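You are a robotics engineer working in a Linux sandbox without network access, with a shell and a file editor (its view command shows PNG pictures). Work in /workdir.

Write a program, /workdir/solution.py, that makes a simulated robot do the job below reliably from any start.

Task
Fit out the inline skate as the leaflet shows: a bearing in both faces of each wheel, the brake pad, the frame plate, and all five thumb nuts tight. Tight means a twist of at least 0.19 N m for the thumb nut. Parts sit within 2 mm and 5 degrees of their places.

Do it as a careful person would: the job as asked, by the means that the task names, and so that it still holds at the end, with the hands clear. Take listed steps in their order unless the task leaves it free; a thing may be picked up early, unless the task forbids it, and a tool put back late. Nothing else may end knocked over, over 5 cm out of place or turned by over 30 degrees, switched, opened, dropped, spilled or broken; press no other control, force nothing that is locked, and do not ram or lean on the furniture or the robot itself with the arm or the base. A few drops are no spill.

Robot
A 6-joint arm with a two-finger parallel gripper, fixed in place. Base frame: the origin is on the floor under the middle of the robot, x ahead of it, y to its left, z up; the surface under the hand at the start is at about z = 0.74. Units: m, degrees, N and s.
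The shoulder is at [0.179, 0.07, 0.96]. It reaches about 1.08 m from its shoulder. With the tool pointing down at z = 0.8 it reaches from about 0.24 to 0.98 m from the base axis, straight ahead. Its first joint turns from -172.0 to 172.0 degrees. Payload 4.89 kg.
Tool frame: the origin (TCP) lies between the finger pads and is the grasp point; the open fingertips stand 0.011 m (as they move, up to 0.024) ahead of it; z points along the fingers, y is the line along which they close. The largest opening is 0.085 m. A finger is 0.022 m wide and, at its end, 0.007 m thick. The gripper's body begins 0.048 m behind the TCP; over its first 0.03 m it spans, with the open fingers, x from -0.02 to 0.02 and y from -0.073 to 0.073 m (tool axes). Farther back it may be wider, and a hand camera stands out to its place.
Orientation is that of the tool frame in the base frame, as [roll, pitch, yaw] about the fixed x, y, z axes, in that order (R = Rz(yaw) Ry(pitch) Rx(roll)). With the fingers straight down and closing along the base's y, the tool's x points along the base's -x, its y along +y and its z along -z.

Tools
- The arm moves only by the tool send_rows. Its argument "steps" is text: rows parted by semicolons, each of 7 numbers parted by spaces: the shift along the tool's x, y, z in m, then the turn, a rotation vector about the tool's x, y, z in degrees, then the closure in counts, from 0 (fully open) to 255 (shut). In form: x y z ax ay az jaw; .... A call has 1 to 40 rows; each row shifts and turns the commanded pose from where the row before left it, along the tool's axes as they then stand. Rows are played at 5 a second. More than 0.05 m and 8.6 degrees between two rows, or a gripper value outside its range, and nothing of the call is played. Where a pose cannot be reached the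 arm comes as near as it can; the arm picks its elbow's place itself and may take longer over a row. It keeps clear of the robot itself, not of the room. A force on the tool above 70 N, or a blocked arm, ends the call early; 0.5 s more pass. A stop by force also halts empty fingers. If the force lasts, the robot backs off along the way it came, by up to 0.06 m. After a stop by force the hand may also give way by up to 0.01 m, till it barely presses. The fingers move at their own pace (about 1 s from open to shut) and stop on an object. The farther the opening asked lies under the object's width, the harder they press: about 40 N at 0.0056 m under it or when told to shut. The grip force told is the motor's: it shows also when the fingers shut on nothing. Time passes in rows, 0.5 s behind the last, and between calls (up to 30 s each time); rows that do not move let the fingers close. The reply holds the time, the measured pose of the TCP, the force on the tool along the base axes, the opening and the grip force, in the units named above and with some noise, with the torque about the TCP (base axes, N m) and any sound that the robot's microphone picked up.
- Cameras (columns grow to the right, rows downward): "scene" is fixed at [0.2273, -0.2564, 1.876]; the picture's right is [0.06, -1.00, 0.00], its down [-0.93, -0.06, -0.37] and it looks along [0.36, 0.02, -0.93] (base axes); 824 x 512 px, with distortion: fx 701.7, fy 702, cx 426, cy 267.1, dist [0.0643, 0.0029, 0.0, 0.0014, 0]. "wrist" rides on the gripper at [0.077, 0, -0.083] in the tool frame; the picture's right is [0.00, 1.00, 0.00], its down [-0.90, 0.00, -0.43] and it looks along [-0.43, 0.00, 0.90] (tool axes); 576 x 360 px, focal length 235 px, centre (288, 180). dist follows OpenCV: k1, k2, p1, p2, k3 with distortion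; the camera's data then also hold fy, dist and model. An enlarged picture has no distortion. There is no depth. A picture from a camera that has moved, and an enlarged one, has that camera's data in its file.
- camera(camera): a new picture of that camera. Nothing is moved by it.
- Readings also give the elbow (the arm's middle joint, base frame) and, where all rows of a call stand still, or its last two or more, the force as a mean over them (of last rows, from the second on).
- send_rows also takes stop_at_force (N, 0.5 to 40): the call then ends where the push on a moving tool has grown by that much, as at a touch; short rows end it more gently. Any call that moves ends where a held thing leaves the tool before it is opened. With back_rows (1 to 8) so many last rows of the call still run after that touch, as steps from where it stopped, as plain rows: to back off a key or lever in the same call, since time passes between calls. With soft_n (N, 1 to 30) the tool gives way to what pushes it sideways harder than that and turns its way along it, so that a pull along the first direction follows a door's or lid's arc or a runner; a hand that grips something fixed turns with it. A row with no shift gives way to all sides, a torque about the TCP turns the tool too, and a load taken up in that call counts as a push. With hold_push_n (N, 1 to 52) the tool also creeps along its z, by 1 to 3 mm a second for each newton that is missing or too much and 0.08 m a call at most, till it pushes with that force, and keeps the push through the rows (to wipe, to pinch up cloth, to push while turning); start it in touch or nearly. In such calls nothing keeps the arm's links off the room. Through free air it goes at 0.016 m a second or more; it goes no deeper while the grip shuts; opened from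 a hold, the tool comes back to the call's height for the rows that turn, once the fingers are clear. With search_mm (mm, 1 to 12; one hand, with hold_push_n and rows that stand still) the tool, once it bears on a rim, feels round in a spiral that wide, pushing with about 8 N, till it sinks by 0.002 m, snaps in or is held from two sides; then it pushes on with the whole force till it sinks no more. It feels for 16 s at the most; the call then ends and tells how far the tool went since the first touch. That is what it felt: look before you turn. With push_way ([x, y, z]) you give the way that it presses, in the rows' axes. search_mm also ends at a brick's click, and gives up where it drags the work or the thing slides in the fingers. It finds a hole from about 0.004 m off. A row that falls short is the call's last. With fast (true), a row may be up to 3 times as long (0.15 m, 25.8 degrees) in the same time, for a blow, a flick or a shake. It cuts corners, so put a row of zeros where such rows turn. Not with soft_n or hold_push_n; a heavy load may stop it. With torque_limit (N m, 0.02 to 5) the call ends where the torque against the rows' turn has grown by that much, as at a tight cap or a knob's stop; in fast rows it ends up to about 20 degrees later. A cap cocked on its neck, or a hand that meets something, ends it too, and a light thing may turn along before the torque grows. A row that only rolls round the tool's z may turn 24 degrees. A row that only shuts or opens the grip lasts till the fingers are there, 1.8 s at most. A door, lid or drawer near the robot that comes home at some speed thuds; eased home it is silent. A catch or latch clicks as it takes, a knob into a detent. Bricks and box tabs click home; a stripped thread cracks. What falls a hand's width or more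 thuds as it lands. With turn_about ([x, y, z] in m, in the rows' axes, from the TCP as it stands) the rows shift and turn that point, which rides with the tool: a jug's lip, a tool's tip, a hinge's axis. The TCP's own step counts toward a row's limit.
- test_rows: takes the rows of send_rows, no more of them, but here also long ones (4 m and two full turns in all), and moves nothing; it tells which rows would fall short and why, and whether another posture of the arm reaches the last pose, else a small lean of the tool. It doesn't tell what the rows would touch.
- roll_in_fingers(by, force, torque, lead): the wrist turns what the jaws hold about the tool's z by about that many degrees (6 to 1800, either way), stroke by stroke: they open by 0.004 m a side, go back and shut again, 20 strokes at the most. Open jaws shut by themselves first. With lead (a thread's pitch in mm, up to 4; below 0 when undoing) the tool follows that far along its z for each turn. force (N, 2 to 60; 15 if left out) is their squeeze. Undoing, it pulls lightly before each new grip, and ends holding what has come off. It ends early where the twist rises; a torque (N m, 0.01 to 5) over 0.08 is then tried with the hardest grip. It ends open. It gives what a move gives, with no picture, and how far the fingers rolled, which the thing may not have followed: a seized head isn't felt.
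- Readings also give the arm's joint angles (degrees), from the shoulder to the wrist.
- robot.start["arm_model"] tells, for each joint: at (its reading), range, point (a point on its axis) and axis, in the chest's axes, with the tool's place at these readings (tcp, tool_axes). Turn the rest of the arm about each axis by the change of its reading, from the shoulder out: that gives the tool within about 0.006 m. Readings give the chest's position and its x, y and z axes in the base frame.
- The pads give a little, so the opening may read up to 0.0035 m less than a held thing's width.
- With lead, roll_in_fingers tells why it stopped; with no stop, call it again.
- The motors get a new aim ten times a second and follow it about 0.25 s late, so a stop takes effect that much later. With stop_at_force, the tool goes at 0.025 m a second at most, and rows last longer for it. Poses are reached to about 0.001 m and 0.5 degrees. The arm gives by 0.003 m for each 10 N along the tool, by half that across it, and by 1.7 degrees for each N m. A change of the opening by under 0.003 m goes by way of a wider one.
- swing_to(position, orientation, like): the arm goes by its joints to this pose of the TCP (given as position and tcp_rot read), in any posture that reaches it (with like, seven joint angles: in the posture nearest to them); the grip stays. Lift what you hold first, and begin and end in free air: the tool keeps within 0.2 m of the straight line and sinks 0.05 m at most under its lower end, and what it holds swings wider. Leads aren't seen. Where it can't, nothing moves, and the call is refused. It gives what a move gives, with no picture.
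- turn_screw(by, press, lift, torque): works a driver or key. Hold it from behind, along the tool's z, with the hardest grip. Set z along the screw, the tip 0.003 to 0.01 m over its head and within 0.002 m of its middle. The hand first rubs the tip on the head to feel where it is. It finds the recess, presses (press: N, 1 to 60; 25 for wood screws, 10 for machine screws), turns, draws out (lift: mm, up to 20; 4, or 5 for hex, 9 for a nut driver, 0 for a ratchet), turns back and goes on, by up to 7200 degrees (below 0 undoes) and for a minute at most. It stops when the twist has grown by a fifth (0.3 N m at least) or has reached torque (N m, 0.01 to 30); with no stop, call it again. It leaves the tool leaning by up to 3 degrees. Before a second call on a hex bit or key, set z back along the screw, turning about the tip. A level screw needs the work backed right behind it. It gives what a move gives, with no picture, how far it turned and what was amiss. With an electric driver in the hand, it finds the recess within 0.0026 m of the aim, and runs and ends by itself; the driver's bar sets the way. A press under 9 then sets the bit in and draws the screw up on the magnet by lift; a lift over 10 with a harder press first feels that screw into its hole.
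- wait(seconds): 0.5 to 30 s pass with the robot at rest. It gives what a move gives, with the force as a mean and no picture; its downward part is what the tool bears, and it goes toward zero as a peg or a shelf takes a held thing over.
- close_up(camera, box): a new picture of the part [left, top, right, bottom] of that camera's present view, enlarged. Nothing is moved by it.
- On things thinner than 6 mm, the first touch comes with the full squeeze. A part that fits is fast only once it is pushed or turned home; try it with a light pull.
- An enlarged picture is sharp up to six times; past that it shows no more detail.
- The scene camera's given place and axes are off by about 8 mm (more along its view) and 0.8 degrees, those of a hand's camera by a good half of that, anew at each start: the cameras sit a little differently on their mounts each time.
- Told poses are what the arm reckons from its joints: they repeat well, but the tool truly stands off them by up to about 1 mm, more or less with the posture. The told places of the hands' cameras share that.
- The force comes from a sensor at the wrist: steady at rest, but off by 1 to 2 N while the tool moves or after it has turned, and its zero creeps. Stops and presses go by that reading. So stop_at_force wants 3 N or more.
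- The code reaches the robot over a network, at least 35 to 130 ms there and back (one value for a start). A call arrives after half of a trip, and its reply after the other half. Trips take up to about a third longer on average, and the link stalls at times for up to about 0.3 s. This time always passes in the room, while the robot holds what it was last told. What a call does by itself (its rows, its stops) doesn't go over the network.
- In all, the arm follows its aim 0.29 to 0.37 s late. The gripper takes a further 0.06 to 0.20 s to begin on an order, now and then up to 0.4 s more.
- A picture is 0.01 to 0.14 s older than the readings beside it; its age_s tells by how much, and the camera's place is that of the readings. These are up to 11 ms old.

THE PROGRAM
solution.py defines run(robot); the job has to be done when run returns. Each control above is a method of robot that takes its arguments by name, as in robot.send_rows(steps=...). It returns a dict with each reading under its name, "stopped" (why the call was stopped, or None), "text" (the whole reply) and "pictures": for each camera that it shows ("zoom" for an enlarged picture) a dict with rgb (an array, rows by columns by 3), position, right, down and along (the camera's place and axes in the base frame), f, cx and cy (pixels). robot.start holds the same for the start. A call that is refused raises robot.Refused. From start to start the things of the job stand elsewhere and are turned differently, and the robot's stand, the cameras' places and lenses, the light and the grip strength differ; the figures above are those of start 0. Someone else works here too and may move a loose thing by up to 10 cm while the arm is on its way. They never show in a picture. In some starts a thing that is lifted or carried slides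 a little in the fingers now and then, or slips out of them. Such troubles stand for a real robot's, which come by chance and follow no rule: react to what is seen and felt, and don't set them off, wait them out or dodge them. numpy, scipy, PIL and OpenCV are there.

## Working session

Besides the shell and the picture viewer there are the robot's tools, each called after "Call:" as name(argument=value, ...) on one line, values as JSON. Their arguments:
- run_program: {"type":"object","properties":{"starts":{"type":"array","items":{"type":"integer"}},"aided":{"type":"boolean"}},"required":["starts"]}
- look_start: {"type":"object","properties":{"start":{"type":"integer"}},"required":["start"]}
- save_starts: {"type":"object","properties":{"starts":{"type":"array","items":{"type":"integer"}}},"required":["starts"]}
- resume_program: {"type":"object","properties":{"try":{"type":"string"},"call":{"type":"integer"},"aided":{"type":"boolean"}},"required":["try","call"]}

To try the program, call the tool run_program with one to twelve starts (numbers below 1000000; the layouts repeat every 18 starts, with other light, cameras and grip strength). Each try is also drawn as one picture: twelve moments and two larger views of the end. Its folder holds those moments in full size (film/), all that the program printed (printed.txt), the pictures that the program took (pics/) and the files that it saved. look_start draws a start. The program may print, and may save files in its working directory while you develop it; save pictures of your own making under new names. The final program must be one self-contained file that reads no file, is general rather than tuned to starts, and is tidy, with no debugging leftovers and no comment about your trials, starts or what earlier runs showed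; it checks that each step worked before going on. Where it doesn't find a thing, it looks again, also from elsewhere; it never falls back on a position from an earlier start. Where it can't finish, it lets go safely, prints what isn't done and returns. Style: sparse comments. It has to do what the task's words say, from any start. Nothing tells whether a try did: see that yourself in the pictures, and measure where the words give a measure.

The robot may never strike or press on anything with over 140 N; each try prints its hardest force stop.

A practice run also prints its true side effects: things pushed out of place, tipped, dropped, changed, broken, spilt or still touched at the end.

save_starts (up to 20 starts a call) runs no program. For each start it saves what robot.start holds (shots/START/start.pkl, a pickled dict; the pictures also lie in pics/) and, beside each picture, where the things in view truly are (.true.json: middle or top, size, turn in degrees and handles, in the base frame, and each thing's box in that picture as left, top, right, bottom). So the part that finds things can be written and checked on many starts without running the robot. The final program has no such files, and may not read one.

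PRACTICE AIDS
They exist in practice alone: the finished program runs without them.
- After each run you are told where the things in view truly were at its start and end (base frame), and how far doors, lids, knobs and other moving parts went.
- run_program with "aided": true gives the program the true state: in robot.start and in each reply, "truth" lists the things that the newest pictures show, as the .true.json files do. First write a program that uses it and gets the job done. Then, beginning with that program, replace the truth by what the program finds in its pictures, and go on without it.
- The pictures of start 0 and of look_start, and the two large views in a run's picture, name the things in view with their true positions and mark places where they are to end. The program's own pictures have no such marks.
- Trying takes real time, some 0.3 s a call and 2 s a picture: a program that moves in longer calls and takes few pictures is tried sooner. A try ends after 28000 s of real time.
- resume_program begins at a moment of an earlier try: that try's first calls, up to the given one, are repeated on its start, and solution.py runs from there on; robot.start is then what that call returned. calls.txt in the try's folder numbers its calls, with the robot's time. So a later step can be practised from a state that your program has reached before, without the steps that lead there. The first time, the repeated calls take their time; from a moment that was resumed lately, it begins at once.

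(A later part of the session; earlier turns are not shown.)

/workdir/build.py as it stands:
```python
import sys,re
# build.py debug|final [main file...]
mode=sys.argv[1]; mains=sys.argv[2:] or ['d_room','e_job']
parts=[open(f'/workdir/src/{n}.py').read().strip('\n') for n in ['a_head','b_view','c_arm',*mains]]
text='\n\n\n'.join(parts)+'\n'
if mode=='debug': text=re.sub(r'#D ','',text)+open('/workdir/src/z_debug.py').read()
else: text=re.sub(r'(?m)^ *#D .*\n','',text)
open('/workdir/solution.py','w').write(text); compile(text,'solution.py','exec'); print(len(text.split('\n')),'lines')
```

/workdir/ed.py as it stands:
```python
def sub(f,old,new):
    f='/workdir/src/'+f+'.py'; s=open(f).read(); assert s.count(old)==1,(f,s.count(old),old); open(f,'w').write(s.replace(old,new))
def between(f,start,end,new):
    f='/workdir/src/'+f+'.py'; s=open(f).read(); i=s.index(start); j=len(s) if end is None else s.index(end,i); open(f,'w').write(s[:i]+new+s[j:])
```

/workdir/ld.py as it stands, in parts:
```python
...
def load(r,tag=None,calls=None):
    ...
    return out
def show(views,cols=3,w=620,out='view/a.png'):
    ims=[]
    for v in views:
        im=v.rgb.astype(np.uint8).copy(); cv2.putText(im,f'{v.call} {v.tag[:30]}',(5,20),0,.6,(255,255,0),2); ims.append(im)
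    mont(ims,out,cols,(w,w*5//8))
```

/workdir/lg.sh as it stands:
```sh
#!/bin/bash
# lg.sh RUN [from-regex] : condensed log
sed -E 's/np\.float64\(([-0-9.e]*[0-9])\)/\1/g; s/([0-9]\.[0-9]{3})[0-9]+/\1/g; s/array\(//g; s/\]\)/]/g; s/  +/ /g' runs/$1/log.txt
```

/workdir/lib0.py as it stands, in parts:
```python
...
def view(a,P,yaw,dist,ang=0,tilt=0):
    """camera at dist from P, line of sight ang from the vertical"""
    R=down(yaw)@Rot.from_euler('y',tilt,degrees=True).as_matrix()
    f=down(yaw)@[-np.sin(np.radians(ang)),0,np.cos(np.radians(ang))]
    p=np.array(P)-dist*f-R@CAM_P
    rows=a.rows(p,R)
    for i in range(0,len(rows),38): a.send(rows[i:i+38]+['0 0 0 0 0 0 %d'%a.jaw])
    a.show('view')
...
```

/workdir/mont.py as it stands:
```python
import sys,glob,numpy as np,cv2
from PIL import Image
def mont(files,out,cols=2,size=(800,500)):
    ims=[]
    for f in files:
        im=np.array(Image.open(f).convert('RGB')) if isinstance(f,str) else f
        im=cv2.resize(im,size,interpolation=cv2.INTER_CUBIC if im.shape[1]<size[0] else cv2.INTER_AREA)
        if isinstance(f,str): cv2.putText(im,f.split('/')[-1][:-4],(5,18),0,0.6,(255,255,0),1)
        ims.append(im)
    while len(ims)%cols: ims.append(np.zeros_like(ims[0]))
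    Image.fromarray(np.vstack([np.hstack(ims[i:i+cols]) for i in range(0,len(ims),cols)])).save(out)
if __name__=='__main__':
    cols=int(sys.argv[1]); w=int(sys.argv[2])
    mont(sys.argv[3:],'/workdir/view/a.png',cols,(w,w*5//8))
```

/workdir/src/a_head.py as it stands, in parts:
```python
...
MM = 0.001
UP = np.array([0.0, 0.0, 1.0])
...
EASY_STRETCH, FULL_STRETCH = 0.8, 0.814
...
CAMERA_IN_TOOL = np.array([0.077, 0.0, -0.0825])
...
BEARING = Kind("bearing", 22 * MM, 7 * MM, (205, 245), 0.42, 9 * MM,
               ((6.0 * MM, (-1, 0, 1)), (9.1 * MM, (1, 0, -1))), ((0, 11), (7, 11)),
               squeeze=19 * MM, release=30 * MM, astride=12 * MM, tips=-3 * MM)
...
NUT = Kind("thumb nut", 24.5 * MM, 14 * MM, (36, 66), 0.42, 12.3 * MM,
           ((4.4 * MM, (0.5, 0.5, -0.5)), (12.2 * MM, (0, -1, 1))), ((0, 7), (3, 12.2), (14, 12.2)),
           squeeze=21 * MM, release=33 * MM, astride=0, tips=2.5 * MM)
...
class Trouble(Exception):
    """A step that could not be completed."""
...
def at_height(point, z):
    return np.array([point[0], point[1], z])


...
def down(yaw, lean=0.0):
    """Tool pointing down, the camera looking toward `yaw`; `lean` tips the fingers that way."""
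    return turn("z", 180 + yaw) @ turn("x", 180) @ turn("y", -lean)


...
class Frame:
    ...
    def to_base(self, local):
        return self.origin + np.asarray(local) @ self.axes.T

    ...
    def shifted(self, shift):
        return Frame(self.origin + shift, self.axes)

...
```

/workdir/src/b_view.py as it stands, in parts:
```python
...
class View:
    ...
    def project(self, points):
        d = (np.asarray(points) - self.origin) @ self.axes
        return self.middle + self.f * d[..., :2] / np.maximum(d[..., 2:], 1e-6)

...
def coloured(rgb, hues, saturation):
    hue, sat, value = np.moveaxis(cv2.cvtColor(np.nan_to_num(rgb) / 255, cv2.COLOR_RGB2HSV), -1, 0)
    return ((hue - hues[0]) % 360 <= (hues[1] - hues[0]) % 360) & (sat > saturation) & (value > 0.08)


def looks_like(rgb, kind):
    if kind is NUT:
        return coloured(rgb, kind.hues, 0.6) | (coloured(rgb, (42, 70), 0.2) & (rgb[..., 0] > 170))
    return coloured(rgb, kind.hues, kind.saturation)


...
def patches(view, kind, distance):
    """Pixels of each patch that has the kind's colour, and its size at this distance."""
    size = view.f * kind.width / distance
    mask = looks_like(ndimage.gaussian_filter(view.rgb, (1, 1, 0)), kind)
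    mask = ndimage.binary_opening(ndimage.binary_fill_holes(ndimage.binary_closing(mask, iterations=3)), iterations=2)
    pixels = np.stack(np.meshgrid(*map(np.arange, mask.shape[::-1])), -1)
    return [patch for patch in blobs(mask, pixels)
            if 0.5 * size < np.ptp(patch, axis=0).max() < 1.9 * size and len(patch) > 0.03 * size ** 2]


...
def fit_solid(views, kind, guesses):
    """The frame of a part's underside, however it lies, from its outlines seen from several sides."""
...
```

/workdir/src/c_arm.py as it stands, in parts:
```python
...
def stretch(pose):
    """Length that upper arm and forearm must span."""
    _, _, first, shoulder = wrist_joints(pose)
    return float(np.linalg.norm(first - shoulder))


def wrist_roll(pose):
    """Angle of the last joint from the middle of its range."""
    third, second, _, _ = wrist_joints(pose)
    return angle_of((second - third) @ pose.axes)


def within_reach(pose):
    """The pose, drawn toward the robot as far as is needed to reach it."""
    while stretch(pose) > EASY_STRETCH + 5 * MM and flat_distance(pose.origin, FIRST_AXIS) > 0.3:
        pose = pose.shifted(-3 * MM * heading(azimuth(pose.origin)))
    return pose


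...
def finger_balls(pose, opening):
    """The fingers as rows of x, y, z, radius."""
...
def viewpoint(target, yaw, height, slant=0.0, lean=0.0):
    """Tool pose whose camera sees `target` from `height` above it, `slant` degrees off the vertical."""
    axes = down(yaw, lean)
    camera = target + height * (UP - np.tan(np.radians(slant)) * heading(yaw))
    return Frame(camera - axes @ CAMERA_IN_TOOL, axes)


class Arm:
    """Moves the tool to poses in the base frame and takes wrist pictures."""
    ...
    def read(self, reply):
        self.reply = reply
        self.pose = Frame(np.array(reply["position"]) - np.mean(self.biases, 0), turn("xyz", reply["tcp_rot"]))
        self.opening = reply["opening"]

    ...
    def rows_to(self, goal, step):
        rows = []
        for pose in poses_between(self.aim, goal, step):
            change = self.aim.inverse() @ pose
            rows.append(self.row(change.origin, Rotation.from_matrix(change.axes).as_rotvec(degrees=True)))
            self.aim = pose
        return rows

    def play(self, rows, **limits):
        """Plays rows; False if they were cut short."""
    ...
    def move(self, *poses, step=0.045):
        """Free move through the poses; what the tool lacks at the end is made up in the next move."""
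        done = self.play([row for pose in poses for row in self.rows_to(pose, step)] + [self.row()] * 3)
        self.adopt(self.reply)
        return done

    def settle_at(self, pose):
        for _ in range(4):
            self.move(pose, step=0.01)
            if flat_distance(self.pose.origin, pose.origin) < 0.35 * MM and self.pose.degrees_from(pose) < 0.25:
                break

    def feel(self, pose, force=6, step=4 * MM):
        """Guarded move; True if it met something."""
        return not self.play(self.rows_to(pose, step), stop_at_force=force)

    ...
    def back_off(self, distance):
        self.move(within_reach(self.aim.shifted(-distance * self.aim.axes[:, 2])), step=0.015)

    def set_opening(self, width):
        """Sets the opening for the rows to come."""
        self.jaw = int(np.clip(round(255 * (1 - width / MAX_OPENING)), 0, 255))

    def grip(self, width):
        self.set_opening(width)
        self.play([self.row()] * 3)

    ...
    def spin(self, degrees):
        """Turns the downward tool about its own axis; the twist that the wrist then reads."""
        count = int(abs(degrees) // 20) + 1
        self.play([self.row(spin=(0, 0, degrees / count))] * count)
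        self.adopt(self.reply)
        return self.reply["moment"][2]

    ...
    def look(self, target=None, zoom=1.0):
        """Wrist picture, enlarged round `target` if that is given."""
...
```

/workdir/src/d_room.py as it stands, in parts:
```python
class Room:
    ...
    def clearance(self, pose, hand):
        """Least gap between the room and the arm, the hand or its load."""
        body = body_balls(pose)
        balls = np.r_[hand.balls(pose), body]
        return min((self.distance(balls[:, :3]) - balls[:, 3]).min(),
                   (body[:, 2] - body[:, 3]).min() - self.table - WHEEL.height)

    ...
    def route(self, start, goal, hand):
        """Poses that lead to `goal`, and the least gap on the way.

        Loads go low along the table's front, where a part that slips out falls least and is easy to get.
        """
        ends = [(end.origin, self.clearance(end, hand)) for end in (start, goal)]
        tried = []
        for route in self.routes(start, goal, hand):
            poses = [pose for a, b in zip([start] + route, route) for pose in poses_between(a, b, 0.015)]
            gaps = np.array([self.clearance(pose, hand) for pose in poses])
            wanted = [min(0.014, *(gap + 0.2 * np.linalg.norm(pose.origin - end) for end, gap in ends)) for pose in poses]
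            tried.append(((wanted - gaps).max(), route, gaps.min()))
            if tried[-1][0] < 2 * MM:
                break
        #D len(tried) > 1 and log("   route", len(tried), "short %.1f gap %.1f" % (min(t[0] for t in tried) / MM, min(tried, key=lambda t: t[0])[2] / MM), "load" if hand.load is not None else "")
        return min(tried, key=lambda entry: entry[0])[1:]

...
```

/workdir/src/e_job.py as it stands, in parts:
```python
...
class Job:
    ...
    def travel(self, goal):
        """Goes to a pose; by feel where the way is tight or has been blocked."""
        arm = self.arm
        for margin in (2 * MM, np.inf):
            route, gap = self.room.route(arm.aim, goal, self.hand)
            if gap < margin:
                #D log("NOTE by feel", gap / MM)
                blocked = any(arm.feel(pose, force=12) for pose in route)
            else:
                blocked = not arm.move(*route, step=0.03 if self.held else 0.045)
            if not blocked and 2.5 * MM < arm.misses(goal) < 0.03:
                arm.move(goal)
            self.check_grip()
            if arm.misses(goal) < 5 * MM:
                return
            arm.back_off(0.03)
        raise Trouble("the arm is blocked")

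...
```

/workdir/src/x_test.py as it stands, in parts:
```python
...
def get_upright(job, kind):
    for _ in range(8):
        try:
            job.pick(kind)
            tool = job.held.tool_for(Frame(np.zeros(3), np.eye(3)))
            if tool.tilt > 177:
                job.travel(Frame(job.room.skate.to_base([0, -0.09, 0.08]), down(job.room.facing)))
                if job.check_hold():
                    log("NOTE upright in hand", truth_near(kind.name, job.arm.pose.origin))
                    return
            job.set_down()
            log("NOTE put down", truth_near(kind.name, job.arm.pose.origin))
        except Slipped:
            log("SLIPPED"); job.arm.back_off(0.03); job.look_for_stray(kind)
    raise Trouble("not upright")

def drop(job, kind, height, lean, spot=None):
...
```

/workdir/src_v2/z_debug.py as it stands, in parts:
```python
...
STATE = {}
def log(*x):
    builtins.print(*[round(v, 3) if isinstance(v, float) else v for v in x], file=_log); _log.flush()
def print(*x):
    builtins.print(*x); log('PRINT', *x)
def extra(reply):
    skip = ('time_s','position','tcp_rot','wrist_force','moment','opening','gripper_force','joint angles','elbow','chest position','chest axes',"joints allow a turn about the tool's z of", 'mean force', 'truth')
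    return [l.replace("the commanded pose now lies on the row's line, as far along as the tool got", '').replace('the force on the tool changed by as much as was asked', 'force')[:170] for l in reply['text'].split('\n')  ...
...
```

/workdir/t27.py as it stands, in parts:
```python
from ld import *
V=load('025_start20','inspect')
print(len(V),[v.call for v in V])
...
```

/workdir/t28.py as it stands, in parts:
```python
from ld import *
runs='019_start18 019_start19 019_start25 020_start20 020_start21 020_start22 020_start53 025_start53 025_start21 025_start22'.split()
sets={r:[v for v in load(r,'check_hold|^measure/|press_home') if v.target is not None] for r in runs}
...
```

```bash
cd /workdir && python3 - <<'E'
from ed import *
sub('a_head','((6.0 * MM, (-1, 0, 1)), (9.1 * MM, (1, 0, -1)))','((6.0 * MM, (-1, 0, 0.7)), (9.1 * MM, (1, 0, -0.7)))')
sub('b_view','''    mask = looks_like(ndimage.gaussian_filter(view.rgb, (1, 1, 0)), kind)
''','''    rgb = ndimage.gaussian_filter(view.rgb, (1, 1, 0))
    mask = looks_like(rgb, kind)
    if kind is NUT:     # its side mirrors the surroundings and is only a little yellower than they are
        yellow = rgb[..., :2].mean(-1) / (rgb[..., 2] + 2)
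        close = ndimage.distance_transform_edt(~ndimage.binary_opening(mask, iterations=2)) < 0.4 * size
        mask |= close & coloured(rgb, (38, 120), 0.1) & (yellow > 1.2 * np.median(yellow))
''')
E
cat > t29.py <<'E'
from ld import *
import sys
ims=[]
for r in ('025_start20','019_start19'):
  V=load(r,'inspect')
  print(r,len(V))
  for i in range(0,len(V)-2,3):
    vs=V[i:i+3]; t=vs[0].target
    g=np.array([t+[0,0,z] for z in np.arange(-0.03,0.03,0.005)])
    p=fit_solid(vs,NUT,g); print(p and (p.origin/MM,p.tilt))
    if i%12==0:
      for v in vs:
        ps=patches(v,NUT,np.linalg.norm(v.target-v.origin)); c=v.project(v.target)
        if not ps: continue
        p=min(ps,key=lambda p:np.linalg.norm(p.mean(0)-c)); c=p.mean(0).astype(int)
        im=v.rgb.astype(np.uint8).copy(); im2=im.copy(); im2[p[:,1],p[:,0]]=(im2[p[:,1],p[:,0]]*0.5+np.array([128,0,128])).astype(np.uint8)
        x,y=max(c[0]-70,0),max(c[1]-70,0)
        ims.append(np.hstack([im[y:y+140,x:x+140],im2[y:y+140,x:x+140]]))
mont(ims,'view/a.png',3,(560,280))
E
D=1 python3 t29.py
```

```text
025_start20 27
   solid thumb nut 3 [ 550.25 -499.82  746.08] tilt 177 way 179 margin -0.00 misfit 0.37 
(array([ 550.25, -499.82,  754.58]), 180.0)
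   solid thumb nut 3 [ 554.06 -494.92  746.31] tilt 178 way -157 margin -0.04 misfit 0.41 
(array([ 554.06, -494.92,  754.81]), 180.0)
   solid thumb nut 3 [ 557.24 -494.09  746.32] tilt 177 way 163 margin -0.03 misfit 0.42 
(array([ 557.24, -494.09,  754.82]), 180.0)
   solid thumb nut 3 [ 552.65 -496.13  746.1 ] tilt 177 way 175 margin -0.01 misfit 0.42 
(array([ 552.65, -496.13,  754.6 ]), 180.0)
   solid thumb nut 3 [ 552.32 -493.61  745.93] tilt 3 way -23 margin -0.02 misfit 0.49 
(array([ 552.32, -493.61,  754.43]), 180.0)
   solid thumb nut 3 [ 553.75 -496.57  746.03] tilt 178 way 164 margin -0.02 misfit 0.34 
(array([ 553.75, -496.57,  754.53]), 180.0)
   solid thumb nut 3 [ 553.41 -494.62  746.04] tilt 3 way -11 margin -0.01 misfit 0.46 
(array([ 553.41, -494.62,  754.54]), 180.0)
   solid thumb nut 3 [ 554.01 -495.54  746.32] tilt 178 way -175 margin -0.06 misfit 0.45 
(array([ 554.01, -495.54,  754.82]), 180.0)
   solid thumb nut 3 [ 533.57 -447.48  746.  ] tilt 177 way -172 margin -0.01 misfit 0.45 
(array([ 533.57, -447.48,  754.5 ]), 180.0)
019_start19 0
```

View /workdir/view/a.png

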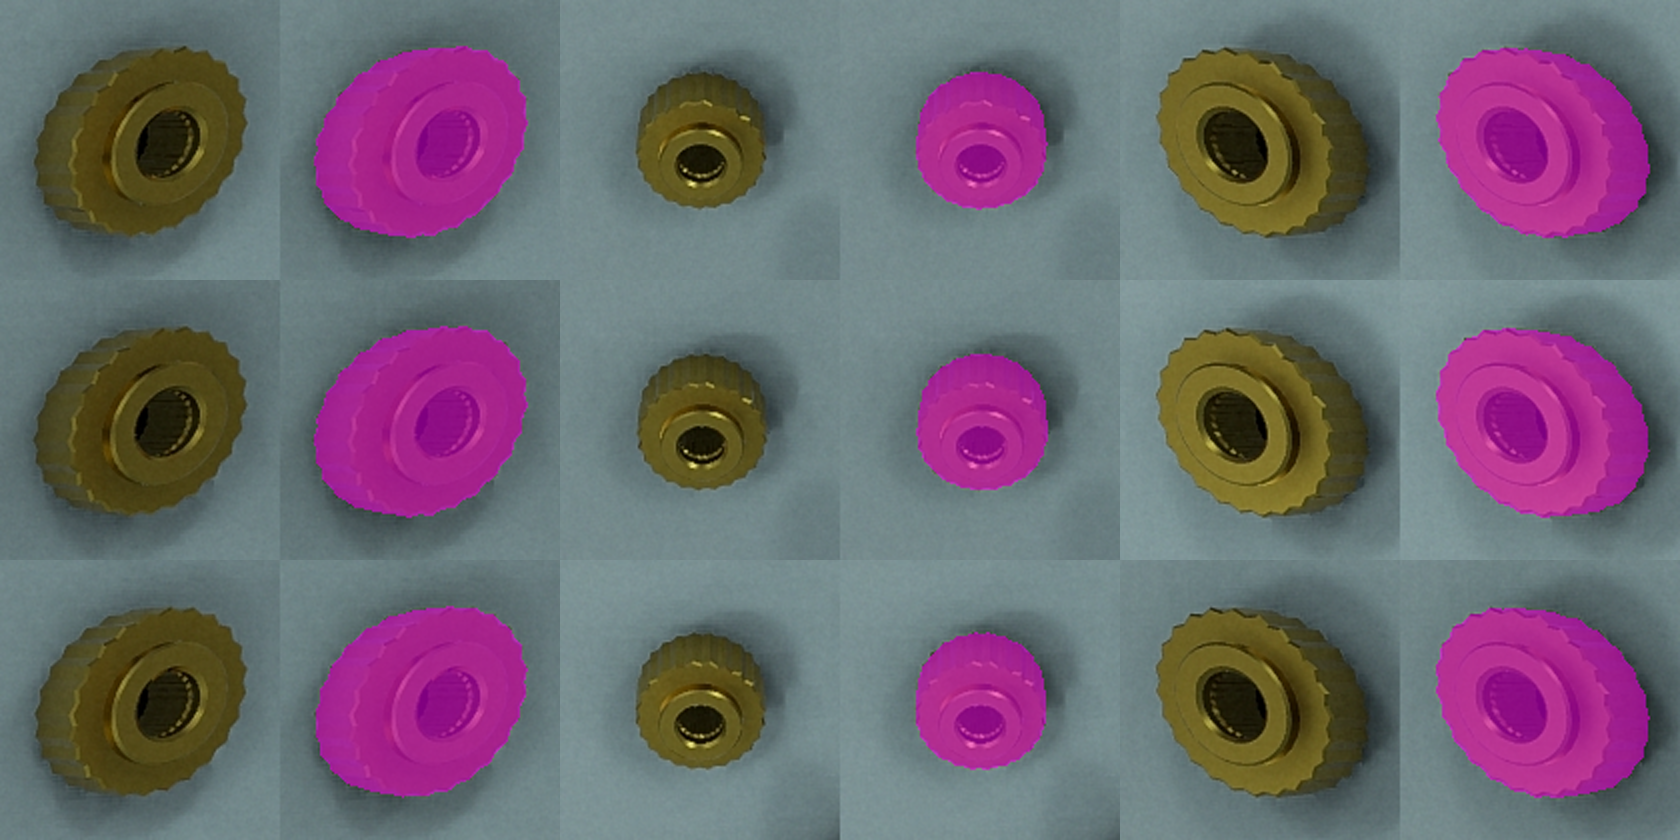

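```bash
cd /workdir && python3 - <<'E'
from ed import *
between('b_view','        yellow = rgb[..., :2]','    mask = ndimage.binary_opening(ndimage.binary_fill_holes(ndimage.binary_closing(mask, iterations=3))','''        yellow = rgb[..., :2].mean(-1) / (rgb[..., 2] + 2)
        close = ndimage.distance_transform_edt(~ndimage.binary_opening(mask, iterations=2)) < 0.4 * size
        behind = ndimage.maximum_filter(yellow * ~close, int(0.9 * size))
        mask |= close & coloured(rgb, (38, 120), 0.1) & (yellow > 1.13 * behind)
''')
E
D=1 python3 t29.py; for r in 025_start21 025_start22; do ./lg.sh $r | grep -B14 -A6 "at its end" | cut -c1-330 | head -60; done
```

```text
025_start20 27
   solid thumb nut 3 [ 550.23 -499.83  746.07] tilt 179 way -168 margin 0.06 misfit 0.34 
(array([ 550.23, -499.83,  754.57]), 180.0)
   solid thumb nut 3 [ 554.07 -494.93  746.3 ] tilt 178 way 176 margin 0.04 misfit 0.37 
(array([ 554.07, -494.93,  754.8 ]), 180.0)
   solid thumb nut 3 [ 557.22 -494.06  746.33] tilt 179 way -164 margin 0.02 misfit 0.40 
(array([ 557.22, -494.06,  754.83]), 180.0)
   solid thumb nut 3 [ 552.64 -496.13  746.07] tilt 178 way -152 margin 0.04 misfit 0.40 
(array([ 552.64, -496.13,  754.57]), 180.0)
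   solid thumb nut 3 [ 552.32 -493.61  745.91] tilt 178 way 172 margin 0.04 misfit 0.46 
(array([ 552.32, -493.61,  754.41]), 180.0)
   solid thumb nut 3 [ 553.78 -496.56  745.99] tilt 177 way 168 margin 0.06 misfit 0.37 
(array([ 553.78, -496.56,  754.49]), 180.0)
   solid thumb nut 3 [ 553.39 -494.64  746.04] tilt 177 way 161 margin 0.06 misfit 0.42 
(array([ 553.39, -494.64,  754.54]), 180.0)
   solid thumb nut 3 [ 554.04 -495.54  746.34] tilt 177 way 178 margin 0.04 misfit 0.43 
(array([ 554.04, -495.54,  754.84]), 180.0)
   solid thumb nut 3 [ 533.56 -447.49  745.98] tilt 179 way -171 margin 0.05 misfit 0.44 
(array([ 533.56, -447.49,  754.48]), 180.0)
019_start19 0
 227 398.2 w591 grasp/pick/get_upright/drops/<lambda> 9 {'stop_at_force': 6} [ 670.8 -460.3 776.3] yaw 101 lag 0.8 F [-0.1, 0.1, 0.1] op 0.053 0.2 
 228 399.9 w593 grip/grasp/pick/get_upright/drops/<lambda> 3 [ 670.9 -460.2 776.6] yaw 101 lag 0.9 F [0.1, 0.7, 2.4] op 0.038 15.3 
 held [-11.22 0. 17.79] tilt 89
 229 401.9 w596 grasp/pick/get_upright/drops/<lambda> 7 [ 670.8 -459.6 800.9] yaw 101 lag 0.7 F [0.2, -0.1, -1.4] op 0.038 15.2 
 best [30] worth 13.6 clear 15.7 stretch 0.781 roll 54
 230 407.6 w606 travel/set_down/get_upright/drops/<lambda> 22 [ 681.7 -491.4 806.1] yaw 30 lag 0.5 F [-2.5, -1.5, -2.6] op 0.038 15.3 
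 231 409.6 w609 set_down/get_upright/drops/<lambda> 7 {'stop_at_force': 5} [ 681.6 -491.5 779. ] yaw 30 lag 0.4 F [0.4, -0.8, 0.1] op 0.038 15.1 
 232 412.1 w613 set_down/get_upright/drops/<lambda> 14 {'stop_at_force': 5} [ 681.5 -491.6 770. ] yaw 30 lag 11.1 F [-0.2, 0.7, 0.9] op 0.038 15.6 ['stopped in row 10: force; ']
 set down [ 669.74 -497.95 740.51] lean -51 [-0.26 -0.12 -1.13]
 233 413.6 w615 grip/let_go/set_down/get_upright/drops/<lambda 3 [ 681.6 -491.6 770. ] yaw 30 lag 0.1 F [-0.5, 0.8, 0.2] op 0.049 0.0 
 234 415.6 w617 back_off/let_go/set_down/get_upright/drops/<la 7 [ 714.8 -471.6 801.3] yaw 30 lag 0.7 F [-0.8, 0.4, 0.1] op 0.049 0.0 
NOTE put down ([0.678, -0.494, 0.751], -168.0, 0, [0.74, 0.762]
 best [0 6 0] worth 23.8 clear 144.8 stretch 0.753 roll 9
NOTE by feel 1.12
 235 417.3 w620 <genexpr>/travel/locate/pick/get_upright/drops 30 {'stop_at_force': 12} [ 713.5 -479.4 814.1] yaw 20 lag 174.3 F [-0.3, 0.5, 0.3] op 0.053 0.2 ['out of reach, approached as far as the arm can: row 5 (row 5: joint 3 at its end (1 is at the shoulder); short by 0.005 m and 3.0 degrees)']
 236 418.1 w620 back_off/travel/locate/pick/get_upright/drops/ 6 [ 715.1 -477.8 817.3] yaw 20 lag 198.7 F [0.2, 1.4, 0.0] op 0.053 0.0 ['out of reach, approached as far as the arm can: row 1 (row 1: joint 3 at its end (1 is at the shoulder); short by 0.007 m and 0.0 degrees)']
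NOTE by feel 11.636
 237 419.2 w622 <genexpr>/travel/locate/pick/get_upright/drops 25 {'stop_at_force': 12} [ 713.3 -479.6 819.5] yaw 18 lag 166.9 F [0.4, 0.1, 0.4] op 0.053 0.0 ['out of reach, approached as far as the arm can: row 2 (row 2: joint 3 at its end (1 is at the shoulder); short by 0.005 m and 3.0 degrees)']
 238 420.0 w623 back_off/travel/locate/pick/get_upright/drops/ 6 [ 714.4 -477.8 822.8] yaw 18 lag 190.9 F [-0.4, -0.2, -0.5] op 0.053 0.1 ['out of reach, approached as far as the arm can: row 1 (row 1: joint 3 at its end (1 is at the shoulder); short by 0.007 m and 0.0 degrees)']
PRINT Stopped: the arm is blocked
 239 423.6 w626 travel/withdraw/withdraw 13 [ 469.2 -158.6 1020. ] yaw 0 lag 1.5 F [0.1, 1.5, -0.9] op 0.053 0.0 
 240 425.0 w628 travel/withdraw/withdraw 4 [ 470.2 -158.1 1020.7] yaw 0 lag 0.4 F [0.3, 1.3, -0.7] op 0.053 0.1 
```

```bash
cd /workdir && ls runs/025_start21; sed -n 232,240p runs/025_start21/calls.txt | cut -c1-420; cat > t30.py <<'E'
from ld import *
a=Frame(np.array([714.8,-471.6,801.3])*MM,down(30,-51))
print(stretch(a), stretch(Frame(np.array([681.6,-491.6,770])*MM,down(30,-51))))
for yaw in (30,25,20,15):
    print(yaw,[round(stretch(Frame(np.array([713.5,-479.4,814.1])*MM,down(yaw,l))),4) for l in (-51,-48,-45,-42,-39)])
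print(stretch(Frame(np.array([715.1,-477.8,817.3])*MM,down(20,-45))))
E
python3 t30.py
```

```text
calls.txt
film
film.png
log.txt
pics
printed.txt
shots.pkl
solution.py
232 412.1 s send_rows
233 413.6 s send_rows
234 415.6 s send_rows
235 417.3 s send_rows
236 418.1 s send_rows
237 419.2 s send_rows
238 420.0 s send_rows
239 423.6 s send_rows
240 425.0 s send_rows
0.8052284426284092 0.7811203026338656
30 [0.8078, 0.8011, 0.7947, 0.7883, 0.7821]
25 [0.8246, 0.8171, 0.8097, 0.8024, 0.7952]
20 [0.8404, 0.8321, 0.8239, 0.8158, 0.8078]
15 [0.8551, 0.8462, 0.8373, 0.8284, 0.8195]
0.8250003854898993
```

```bash
cd /workdir && ./lg.sh 025_start53 | grep -E "TWIST|NOTE again|=====|roll" | grep -v best | tail -42 | cut -c1-330; cat runs/026_start20/log.txt | cut -c1-1800
```

```text
===== upper bearing 3 299 571.9
===== upper bearing 4 324 615.4
===== brake pad 346 655.0
===== plate 367 698.6
===== thumb nut 1 397 761.3
 426 873.8 w1179 roll/screw_down/fit 0 roll [ 680.9 -167.8 847.3] yaw -175 lag 0.0 F [-1.3, -4.8, 0.0] op 0.038 0.1 ['fingers rolled: 1030.0', 'strokes: 7']
 427 937.7 w1259 roll/screw_down/fit 0 roll [ 681. -167.9 844.8] yaw -175 lag 0.0 F [-1.4, -4.6, 0.1] op 0.038 0.0 ['fingers rolled: 900.0', 'strokes: 6']
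 428 973.2 w1304 roll/screw_down/fit 0 roll [ 680.8 -167.8 844.5] yaw 6 lag 0.0 F [0.7, 4.2, -0.4] op 0.038 0.1 ['fingers rolled: 226.0', 'strokes: 4', 'stopped: the twist at the wrist rose to the torque asked for']
TWIST [0.05 0.13 0.24 0.29] idle -0.03
===== thumb nut 2 445 995.7
 474 1107.6 w1456 roll/screw_down/fit 0 roll [ 637.2 -211.7 847.8] yaw 175 lag 0.0 F [-1.7, -4.6, 0.3] op 0.038 0.1 ['fingers rolled: 1040.0', 'strokes: 7']
 475 1171.2 w1540 roll/screw_down/fit 0 roll [ 636.5 -211.3 846.6] yaw 175 lag 0.0 F [-1.6, -5.1, 0.0] op 0.038 0.0 ['fingers rolled: 900.0', 'strokes: 6']
 476 1205.9 w1586 roll/screw_down/fit 0 roll [ 636.9 -211.6 846.2] yaw -43 lag 0.0 F [0.0, 0.1, -0.3] op 0.038 0.0 ['fingers rolled: 201.0', 'strokes: 4', 'stopped: the twist at the wrist rose to the torque asked for']
TWIST [0.17 0.13 0.13 0.09 0.04 0.12 0.21 0.3 ] idle -0.05
===== thumb nut 3 497 1232.3
 521 1339.7 w1758 roll/screw_down/fit 0 roll [ 593. -255. 849.3] yaw 175 lag 0.0 F [-0.8, -4.6, 0.2] op 0.038 0.0 ['fingers rolled: 1040.0', 'strokes: 7']
 522 1403.2 w1842 roll/screw_down/fit 0 roll [ 593.3 -255.5 847.2] yaw 175 lag 0.0 F [-1.2, -4.5, 0.3] op 0.038 0.1 ['fingers rolled: 900.0', 'strokes: 6']
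 523 1438.6 w1898 roll/screw_down/fit 0 roll [ 593.2 -255. 846.4] yaw -43 lag 0.0 F [0.4, 0.2, -0.1] op 0.038 0.1 ['fingers rolled: 201.0', 'strokes: 4', 'stopped: the twist at the wrist rose to the torque asked for']
TWIST [0.1 0.08 0.01 0.04 0.17 0.28 0.23 0.21 0.17 0.15 0.14 0.08 0.04 0.06 0.14 0.26 0.28 0.21 0.21 0.17 0.15 0.11 0.08 0.07 0.15] idle -0.03
===== thumb nut 4 561 1480.9
 590 1595.6 w2113 roll/screw_down/fit 0 roll [ 548.5 -298.7 849. ] yaw 165 lag 0.0 F [-0.6, -5.2, 0.0] op 0.038 0.0 ['fingers rolled: 1050.0', 'strokes: 7']
 591 1658.8 w2201 roll/screw_down/fit 0 roll [ 549.6 -299.1 846.8] yaw 166 lag 0.0 F [-0.9, -4.6, -0.2] op 0.038 0.0 ['fingers rolled: 900.0', 'strokes: 6']
 592 1693.5 w2233 roll/screw_down/fit 0 roll [ 549.3 -298.9 846. ] yaw -47 lag 0.0 F [-0.3, 0.0, -0.2] op 0.038 0.1 ['fingers rolled: 201.0', 'strokes: 4', 'stopped: the twist at the wrist rose to the torque asked for']
TWIST [0.07 0.02 0.08 0.17 0.29] idle -0.05
===== thumb nut 5 610 1717.0
 639 1831.3 w2353 roll/screw_down/fit 0 roll [ 514.4 -344.7 848.3] yaw 155 lag 0.0 F [-1.5, -4.4, 0.1] op 0.038 0.0 ['fingers rolled: 1060.0', 'strokes: 7']
 640 1894.5 w2458 roll/screw_down/fit 0 roll [ 514.6 -345. 845.9] yaw 156 lag 0.0 F [-1.3, -4.4, 0.3] op 0.038 0.0 ['fingers rolled: 900.0', 'strokes: 6']
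 641 1930.7 w2517 roll/screw_down/fit 0 roll [ 515. -345.3 845.2] yaw -58 lag 0.0 F [-0.3, -0.2, 0.0] op 0.038 0.1 ['fingers rolled: 252.0', 'strokes: 4', 'stopped: the twist at the wrist rose to the torque asked for']
TWIST [ 0.1 0.07 0.05 -0.01 0.08 0.12 0.17 0.2 0.17 0.17 0.17 0.2 0.14 0.11 0.08 0.02 0.06 0.14 0.21 0.23 0.2 0.14 0.12 0.11 0.08] idle 0.01
 683 1992.7 w2629 roll/screw_down/fit 0 roll [ 515. -345.9 842.4] yaw -71 lag 0.0 F [-0.4, -1.1, 0.0] op 0.038 0.0 ['fingers rolled: 20.0', 'strokes: 2', 'stopped: the twist at the wrist rose to the torque asked for']
TWIST [0.22 0.2 0.14 0.16 0.07 0.1 0.04 0.07 0.16 0.26 0.32] idle -0.01
===== second pass
TWIST [0.04 0.14 0.26 0.28 0.23 0.21 0.17 0.15 0.14 0.08 0. 0.17 0.28 0.27 0.24 0.2 0.18 0.18 0.12 0.11 0.07 0.18 0.29] idle -0.06
NOTE again 0.225 ([0.637, -0.212, 0.823], 1.0, 0, [0.816, 0.83] ([0.637, -0.212, 0.823], 1.0, 0, [0.816, 0.83]
TWIST [0.15 0.12 0.1 0.08 0. 0.07 0.17 0.27 0.03 0.01 0.03 0.03 0.04 0.06 0.04 0.04 0.06 0.06 0.04 0.06 0.07 0.03 0.04 0.06 0.07] idle -0.04
NOTE again 0.22 ([0.637, -0.212, 0.823], 1.0, 0, [0.816, 0.83] ([0.637, -0.212, 0.823], -51.0, 0, [0.816, 0.83]
TWIST [0.11 0.08 0.06 0.08 0.15 0.25 0.22 0.22 0.21 0.17 0.14 0.11 0.09 0.09 0.19 0.28] idle -0.03
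NOTE again 0.245 ([0.637, -0.212, 0.823], -51.0, 0, [0.816, 0.83] ([0.637, -0.212, 0.823], -51.0, 0, [0.816, 0.83]
TWIST [0.08 0.02 0.1 0.22 0.3 ] idle -0.02
NOTE again 0.285 ([0.515, -0.345, 0.822], -175.0, 0, [0.815, 0.829] ([0.515, -0.345, 0.822], -175.0, 0, [0.815, 0.829]
TWIST [ 0.23 0.22 0.16 0.18 0.16 0.1 0.08 -0.04 0.11 0.17 0.26 0.23 0.21 0.19 0.16 0.14 0.08 0.06 0.1 0.18 0.25 0.23 0.26 0.2 0.16] idle -0.01
NOTE again 0.22 ([0.515, -0.345, 0.822], -175.0, 0, [0.815, 0.829] ([0.515, -0.345, 0.822], -178.0, 0, [0.815, 0.829]
161.0 ([0.6, 0.013, 0.824], 161.0, 0, [0.817, 0.831])
['fingers rolled: 228.0', 'strokes: 6', 'stopped: it turns too hard, or the strokes slip, at about 0.53 N m'] -34.0
free [0.01, 0.02, 0.0, 0.01, 0.01, 0.01, 0.0, -0.01] 0.006
42.6
seat [(32, 0.27, -35.0), (30, 0.28, -37.0), (28, 0.47, -38.0), (26, 0.44, -38.0), (24, 0.39, -38.0), (22, 0.36, -38.0), (20, 0.32, -38.0), (18, 0.26, -38.0), (16, 0.24, -38.0), (14, 0.15, -38.0), (12, 0.12, -38.0), (10, 0.19, -38.0), (8, 0.29, -38.0), (6, 0.34, -38.0), (4, 0.49, -38.0), (2, 0.57, -38.0), (0, 0.5, -38.0), (-2, 0.47, -38.0), (-4, 0.44, -38.0), (-6, 0.4, -38.0), (-8, 0.32, -38.0), (-10, 0.31, -38.0), (-12, 0.27, -38.0), (-14, 0.24, -38.0), (-16, 0.2, -38.0), (-18, 0.12, -38.0), (-20, 0.19, -38.0), (-22, 0.27, -38.0), (-24, 0.35, -38.0), (-26, 0.43, -38.0), (-27, 0.53, -38.0), (-30, 0.43, -38.0), (-32, 0.45, -38.0), (-34, 0.42, -38.0), (-36, 0.37, -38.0), (-38, 0.33, -38.0), (-40, 0.31, -38.0), (-42, 0.22, -38.0), (-44, 0.22, -38.0), (-46, 0.17, -38.0), (-48, 0.1, -38.0), (-50, 0.17, -38.0), (-52, 0.25, -38.0), (-54, 0.36, -38.0), (-56, 0.45, -38.0)] 
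free [-0.01, -0.03, -0.04, -0.03] -0.028
```

```bash
cd /workdir && ./lg.sh 025_start53 | awk '/second pass/{f=1} f' | sed -n 36,80p | cut -c1-200
```

```text
 743 2061.9 w2758 spin/tighten/withdraw 1 [ 680.6 -167.5 843.2] yaw -57 lag 2.7 F [-0.3, -1.4, 0.1] op 0.024 23.4 
 744 2063.6 w2761 grip/tighten/withdraw 3 [ 680.6 -167.4 843.3] yaw -58 lag 0.6 F [0.0, -1.3, 0.2] op 0.038 0.1 
TWIST [0.04 0.14 0.26 0.28 0.23 0.21 0.17 0.15 0.14 0.08 0. 0.17 0.28 0.27 0.24 0.2 0.18 0.18 0.12 0.11 0.07 0.18 0.29] idle -0.06
 745 2064.6 w2762 spin/tighten/withdraw 1 [ 680.6 -167.4 843.2] yaw -60 lag 2.7 F [-0.2, -1.2, -0.2] op 0.038 0.0 
 746 2065.5 w2762 spin/tighten/withdraw 1 [ 680.6 -167.4 843.2] yaw -62 lag 2.0 F [-0.6, -1.6, -0.2] op 0.038 0.1 
NOTE again 0.225 ([0.637, -0.212, 0.823], 1.0, 0, [0.816, 0.83] ([0.637, -0.212, 0.823], 1.0, 0, [0.816, 0.83]
 748 2067.5 w2765 back_off/withdraw 6 [ 680.8 -167.4 872.7] yaw -62 lag 0.6 F [-0.5, -1.4, -0.5] op 0.038 0.1 
 749 2068.8 w2766 grip/withdraw 3 [ 680.8 -167.4 872.7] yaw -62 lag 0.1 F [-0.4, -1.3, -0.3] op 0.038 0.0 
 750 2070.8 w2767 travel/withdraw 6 [ 637.9 -210.9 873.9] yaw -45 lag 1.1 F [-0.1, 0.1, -0.5] op 0.038 0.1 
 751 2072.5 w2768 settle_at/withdraw 5 [ 636.8 -211.9 859.5] yaw -45 lag 0.9 F [0.0, -0.1, 0.4] op 0.038 0.1 
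 752 2074.0 w2769 settle_at/withdraw 4 [ 637. -210.8 859.4] yaw -45 lag 0.9 F [0.1, -0.2, 0.0] op 0.038 0.1 
 753 2075.6 w2770 settle_at/withdraw 4 [ 638.1 -211.1 859.7] yaw -45 lag 1.1 F [-0.2, -0.2, -0.1] op 0.038 0.1 
 754 2077.1 w2771 settle_at/withdraw 4 [ 636.8 -211.7 858.7] yaw -45 lag 1.1 F [-0.3, -0.1, 0.4] op 0.038 0.1 
 755 2078.6 w2772 withdraw 4 {'stop_at_force': 6} [ 636.9 -211.6 843.9] yaw -45 lag 0.8 F [0.1, -0.4, -0.1] op 0.038 0.0 
 757 2080.4 w2774 spin/tighten/withdraw 4 [ 636.9 -211.1 843.8] yaw 18 lag 63.4 F [0.8, 4.2, -1.0] op 0.038 0.0 
 758 2081.3 w2775 spin/tighten/withdraw 1 [ 636.7 -211.2 843.9] yaw 14 lag 4.2 F [1.0, 3.8, -0.7] op 0.038 0.1 
 759 2082.2 w2776 spin/tighten/withdraw 1 [ 636.7 -211.3 843.9] yaw 10 lag 4.0 F [0.8, 3.8, -0.3] op 0.038 0.1 
 760 2083.2 w2776 spin/tighten/withdraw 1 [ 636.6 -211.3 843.9] yaw 6 lag 4.1 F [1.0, 2.8, -0.5] op 0.038 0.1 
 761 2084.9 w2778 grip/tighten/withdraw 3 [ 636.7 -211.5 844. ] yaw 6 lag 0.3 F [1.1, 1.8, 0.0] op 0.025 23.2 
 762 2085.8 w2779 spin/tighten/withdraw 1 [ 636.7 -211.5 844. ] yaw 3 lag 3.1 F [1.3, 2.7, -0.3] op 0.025 23.7 
 763 2086.8 w2781 spin/tighten/withdraw 1 [ 636.7 -211.5 844. ] yaw 0 lag 2.8 F [0.9, 3.1, -0.6] op 0.025 23.6 
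 764 2087.7 w2782 spin/tighten/withdraw 1 [ 636.7 -211.5 844. ] yaw -3 lag 3.3 F [1.0, 2.7, -0.7] op 0.025 23.5 
 765 2088.7 w2783 spin/tighten/withdraw 1 [ 636.7 -211.5 844. ] yaw -6 lag 3.1 F [0.3, 2.3, -0.5] op 0.025 24.3 
 766 2089.6 w2785 spin/tighten/withdraw 1 [ 636.7 -211.5 844. ] yaw -9 lag 3.0 F [0.8, 2.6, -0.6] op 0.024 23.9 
 767 2090.5 w2786 spin/tighten/withdraw 1 [ 636.7 -211.5 844. ] yaw -12 lag 3.0 F [1.0, 2.2, -0.6] op 0.024 23.9 
 768 2091.4 w2788 spin/tighten/withdraw 1 [ 636.7 -211.5 844. ] yaw -15 lag 2.9 F [0.8, 1.6, -0.6] op 0.024 23.3 
 769 2092.4 w2789 spin/tighten/withdraw 1 [ 636.7 -211.4 844. ] yaw -18 lag 2.8 F [0.5, 2.1, -0.4] op 0.024 23.6 
 770 2093.3 w2791 spin/tighten/withdraw 1 [ 636.7 -211.4 844. ] yaw -21 lag 3.3 F [1.0, 1.4, -0.4] op 0.024 23.7 
 771 2094.2 w2794 spin/tighten/withdraw 1 [ 636.7 -211.4 844. ] yaw -24 lag 3.3 F [0.8, 1.0, -0.8] op 0.024 24.4 
 772 2095.2 w2797 spin/tighten/withdraw 1 [ 636.7 -211.4 843.9] yaw -27 lag 2.8 F [-0.6, 0.7, 0.4] op 0.024 23.7 
 773 2096.1 w2800 spin/tighten/withdraw 1 [ 636.7 -211.4 843.9] yaw -30 lag 3.1 F [-0.3, 0.6, -0.2] op 0.024 24.0 
 774 2097.0 w2802 spin/tighten/withdraw 1 [ 636.7 -211.4 843.9] yaw -33 lag 3.1 F [0.2, 0.6, -0.2] op 0.024 23.8 
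 775 2098.0 w2805 spin/tighten/withdraw 1 [ 636.7 -211.4 843.9] yaw -36 lag 2.9 F [0.6, 0.3, -0.4] op 0.024 24.1 
 776 2098.9 w2808 spin/tighten/withdraw 1 [ 636.7 -211.4 843.9] yaw -39 lag 3.0 F [-0.6, 0.3, 0.0] op 0.024 23.8 
 777 2099.9 w2810 spin/tighten/withdraw 1 [ 636.7 -211.4 843.9] yaw -42 lag 3.1 F [-0.6, -0.1, -0.7] op 0.024 23.9 
 778 2100.8 w2812 spin/tighten/withdraw 1 [ 636.7 -211.3 843.9] yaw -45 lag 3.0 F [0.4, -0.9, -0.8] op 0.024 23.8 
 779 2101.8 w2815 spin/tighten/withdraw 1 [ 636.7 -211.3 843.9] yaw -48 lag 3.1 F [-0.2, -0.6, -0.2] op 0.024 24.1 
 780 2102.7 w2817 spin/tighten/withdraw 1 [ 636.7 -211.3 843.9] yaw -51 lag 2.7 F [0.2, -0.6, 0.0] op 0.024 24.0 
 781 2103.7 w2820 spin/tighten/withdraw 1 [ 636.7 -211.3 843.8] yaw -54 lag 3.3 F [0.1, -0.8, -0.5] op 0.024 23.8 
 782 2104.6 w2822 spin/tighten/withdraw 1 [ 636.7 -211.3 843.8] yaw -57 lag 3.1 F [-0.2, -1.0, -0.6] op 0.024 23.7 
 783 2105.5 w2825 spin/tighten/withdraw 1 [ 636.7 -211.3 843.8] yaw -60 lag 2.7 F [-0.1, -1.1, -0.4] op 0.024 23.8 
 784 2106.5 w2827 spin/tighten/withdraw 1 [ 636.8 -211.3 843.8] yaw -63 lag 3.2 F [-0.2, -1.3, -0.6] op 0.024 23.3 
 785 2107.5 w2830 spin/tighten/withdraw 1 [ 636.8 -211.3 843.8] yaw -66 lag 3.1 F [-0.3, -1.8, 0.1] op 0.024 23.2 
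 786 2108.4 w2832 spin/tighten/withdraw 1 [ 636.8 -211.3 843.8] yaw -69 lag 3.1 F [-0.8, -1.6, -0.1] op 0.024 24.1 
 787 2110.1 w2835 grip/tighten/withdraw 3 [ 636.8 -211.3 843.8] yaw -69 lag 0.0 F [-0.7, -2.2, -0.1] op 0.038 0.0 
```

```bash
cd /workdir && python3 - <<'E'
from ed import *
sub('c_arm','''    def feel(self, pose, force=6, step=4 * MM):
        """Guarded move; True if it met something."""
        return not self.play(self.rows_to(pose, step), stop_at_force=force)''','''    def feel(self, *poses, force=6, step=4 * MM):
        """Guarded move; True if it met something."""
        return not self.play([row for pose in poses for row in self.rows_to(pose, step)], stop_at_force=force)''')
sub('e_job','blocked = any(arm.feel(pose, force=12) for pose in route)','blocked = arm.feel(*route, force=12)')
sub('e_job','''                return
            arm.back_off(0.03)
        raise Trouble("the arm is blocked")''','''                return
            arm.move(within_reach(arm.aim))
            arm.back_off(0.03)
        raise Trouble("the arm is blocked")''')
sub('d_room','''            gaps = np.array([self.clearance(pose, hand) for pose in poses])
''','''            if max(map(stretch, poses)) > max(stretch(start), stretch(goal), EASY_STRETCH + 5 * MM) + MM:
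                route = poses = [*map(within_reach, poses), goal]
            gaps = np.array([self.clearance(pose, hand) for pose in poses])
''')
E
cat > src/x_b.py <<'E'
def run(robot):
    robot.start = dict(robot.start, pictures=robot.camera(camera="wrist")["pictures"]); a = Arm(robot); a.set_opening(0.037)
    global trace
    trace = lambda arm, *x: extra(arm.reply) and log(extra(arm.reply))
    def nut():
        robot.camera(camera="wrist"); return [(t["centre"], t["yaw"], t["foot_top_z"]) for t in STATE["truth"] if "nut" in t["name"] or "plate" in t["name"]]
    log(nut())
    for stroke in range(6):
        a.spin(wrist_roll(a.pose) - 70)
        a.grip(0)
        out = []
        while len(out) < 30 and max(out, default=0) < 0.24:
            out.append(a.spin(4))
        log(out)
        a.grip(0.037)
        log(nut())
        if max(out) > 0.24 and stroke > 1: break
E
python3 build.py debug d_room e_job x_b
```

```text
1771 lines
```

Call:
resume_program(try="025_start53", call=787, aided=true)

```text
start 53: the program ran to its end; ended at 2200 s after 90 calls; force stops 0; side effects: none; picture: runs/027_start53/film.png
truly, at the start (base frame, m): ball bearing middle [0.785, -0.04, 0.76], turned -136.0 degrees; ball bearing middle [0.744, -0.079, 0.76], turned -136.0 degrees; ball bearing middle [0.824, -0.08, 0.76], turned -136.0 degrees; ball bearing middle [0.783, -0.119, 0.76], turned -136.0 degrees; ball bearing middle [0.863, -0.121, 0.76], turned -136.0 degrees; ball bearing middle [0.822, -0.16, 0.76], turned -136.0 degrees; ball bearing middle [0.902, -0.161, 0.76], turned -136.0 degrees; ball bearing middle [0.861, -0.2, 0.76], turned -136.0 degrees; skate wheel middle [0.617, -0.08, 0.751], turned 136.0 degrees; skate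 wheel middle [0.862, 0.143, 0.751], turned 41.0 degrees; skate wheel middle [0.959, -0.002, 0.751], turned 175.0 degrees; skate wheel middle [1.111, -0.181, 0.751], turned -178.0 degrees; brake pad middle [0.47, -0.673, 0.751], turned -133.0 degrees; outer frame plate middle [0.517, -0.552, 0.755], turned -55.0 degrees; thumb nut middle [0.382, -0.349, 0.747], turned 6.0 degrees; thumb nut middle [0.513, -0.431, 0.747], turned -34.0 degrees
truly, at the end (base frame, m): skate wheel middle [0.681, -0.168, 0.798], turned 118.0 degrees; skate wheel middle [0.637, -0.211, 0.798], turned 40.0 degrees; skate wheel middle [0.594, -0.256, 0.798], turned 175.0 degrees; skate wheel middle [0.549, -0.299, 0.798], turned -173.0 degrees; brake pad middle [0.515, -0.345, 0.798], turned -134.0 degrees; outer frame plate middle [0.603, -0.261, 0.813], turned -135.0 degrees; thumb nut middle [0.637, -0.212, 0.823], turned -154.0 degrees; thumb nut middle [0.515, -0.345, 0.822], turned -175.0 degrees; thumb nut middle [0.549, -0.299, 0.823], turned -2.0 degrees; thumb nut middle [0.593, -0.255, 0.823], turned 0.0 degrees; thumb nut middle [0.681, -0.168, 0.823], turned 110.0 degrees; bearing board middle [0.823, -0.12, 0.751], turned -136.0 degrees; leaflet middle [0.897, -0.366, 0.873], turned -134.0 degrees; frame rest middle [0.517, -0.552, 0.746], turned -55.0 degrees
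```

```bash
cd /workdir; cut -c1-600 runs/027_start53/log.txt
```

```text
[([0.602, -0.261, 0.813], -135.0, [0.808, 0.817]), ([0.637, -0.212, 0.823], -51.0, [0.816, 0.83]), ([0.515, -0.345, 0.822], -175.0, [0.815, 0.829])]
[-0.04, -0.05, -0.04, -0.04, -0.03, -0.03, -0.02, -0.02, 0.0, 0.0, 0.01, 0.01, -0.01, 0.01, 0.0, 0.0, 0.03, 0.04, 0.06, 0.02, 0.02, 0.02, 0.04, 0.07, 0.05, 0.13, 0.07, 0.05, 0.12, 0.24]
[([0.603, -0.261, 0.813], -135.0, [0.808, 0.817]), ([0.637, -0.212, 0.823], -154.0, [0.816, 0.83]), ([0.515, -0.345, 0.822], -175.0, [0.815, 0.829])]
[0.17, 0.11, 0.08, 0.01, -0.01, -0.02, 0.12, 0.23, 0.15, 0.1, 0.08, 0.04, -0.04, 0.05, 0.19, 0.19, 0.17, 0.12, 0.07, 0.04, 0.03, 0.16, 0.27]
[([0.603, -0.261, 0.813], -135.0, [0.808, 0.817]), ([0.637, -0.212, 0.823], -154.0, [0.816, 0.83]), ([0.515, -0.345, 0.822], -175.0, [0.815, 0.829])]
[0.17, 0.09, 0.07, 0.05, -0.01, -0.01, 0.12, 0.22, 0.16, 0.13, 0.08, 0.05, 0.0, 0.08, 0.19, 0.21, 0.16, 0.15, 0.1, 0.03, 0.03, 0.16, 0.25]
[([0.603, -0.261, 0.813], -135.0, [0.808, 0.817]), ([0.637, -0.212, 0.823], -154.0, [0.816, 0.83]), ([0.515, -0.345, 0.822], -175.0, [0.815, 0.829])]
```

```bash
cd /workdir && cat > src/x_b.py <<'E'
def run(robot):
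    robot.start = dict(robot.start, pictures=robot.camera(camera="wrist")["pictures"]); a = Arm(robot); a.set_opening(0.037)
    global trace
    trace = lambda arm, *x: extra(arm.reply) and log(extra(arm.reply))
    P = np.array([(680.6,-167.5,843.9), (636.7,-211.4,843.9), (593.2,-255,843.9), (549.3,-298.9,843.9), (515,-345.3,843.9)]) * MM
    def nuts():
        a.back_off(0.03)
        a.move(viewpoint(at_height(P[2], 0.82), -45, 0.3)); a.look()
        log([(t["centre"], t["yaw"], t["foot_top_z"]) for t in STATE["truth"] if "nut" in t["name"] or "plate" in t["name"]])
    def side(i):
        t = at_height(P[i], 0.82)
        a.settle_at(Frame(viewpoint(t, -45, 0.075, 62, 30).origin, down(-45, 30))); a.look(t, 6)
        a.move(viewpoint(at_height(P[2], 0.82), -45, 0.3))
    def go(i):
        pose = Frame(P[i], down(-45))
        a.move(pose.shifted(0.04 * UP)); a.settle_at(pose.shifted(0.016 * UP)); a.feel(pose)
    def seat():
        for stroke in range(4):
            a.spin(wrist_roll(a.pose) - 70)
            idle = np.mean([a.spin(3) for _ in range(2)])
            a.grip(0)
            out = []
            while len(out) < 30 and max(out, default=0) < 0.24:
                out.append(round(a.spin(4) - idle, 2))
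            log("  tighten", out)
            a.grip(0.037)
            if max(out) > 0.24: break
    nuts()
    for i in (1, 0, 2, 3, 4):
        log("nut", i + 1)
        side(i)
        if i != 1:
            go(i)
            a.spin(wrist_roll(a.pose) + 40)
            idle = np.mean([a.spin(-3) for _ in range(2)])
            a.grip(0)
            log("  undo", [round(a.spin(-4) - idle, 2) for _ in range(18)])
            a.grip(0.037)
            nuts()
        go(i); seat(); nuts(); side(i)
E
python3 build.py debug d_room e_job x_b; python3 - <<'E'
import os; os.chdir('/workdir')
exec(open('ld.py').read())
t=np.array([0.6367,-0.2114,0.82]); p=Frame(viewpoint(t,-45,0.075,62,30).origin,down(-45,30)); print(p.origin,stretch(p),finger_balls(p,0.037)[:,2].min(), p.to_base(CAMERA_IN_TOOL))
E
```

```text
1794 lines
[ 0.61 -0.19  0.86] 0.37887812056485676 0.8429644469196638 [ 0.54 -0.11  0.89]
```

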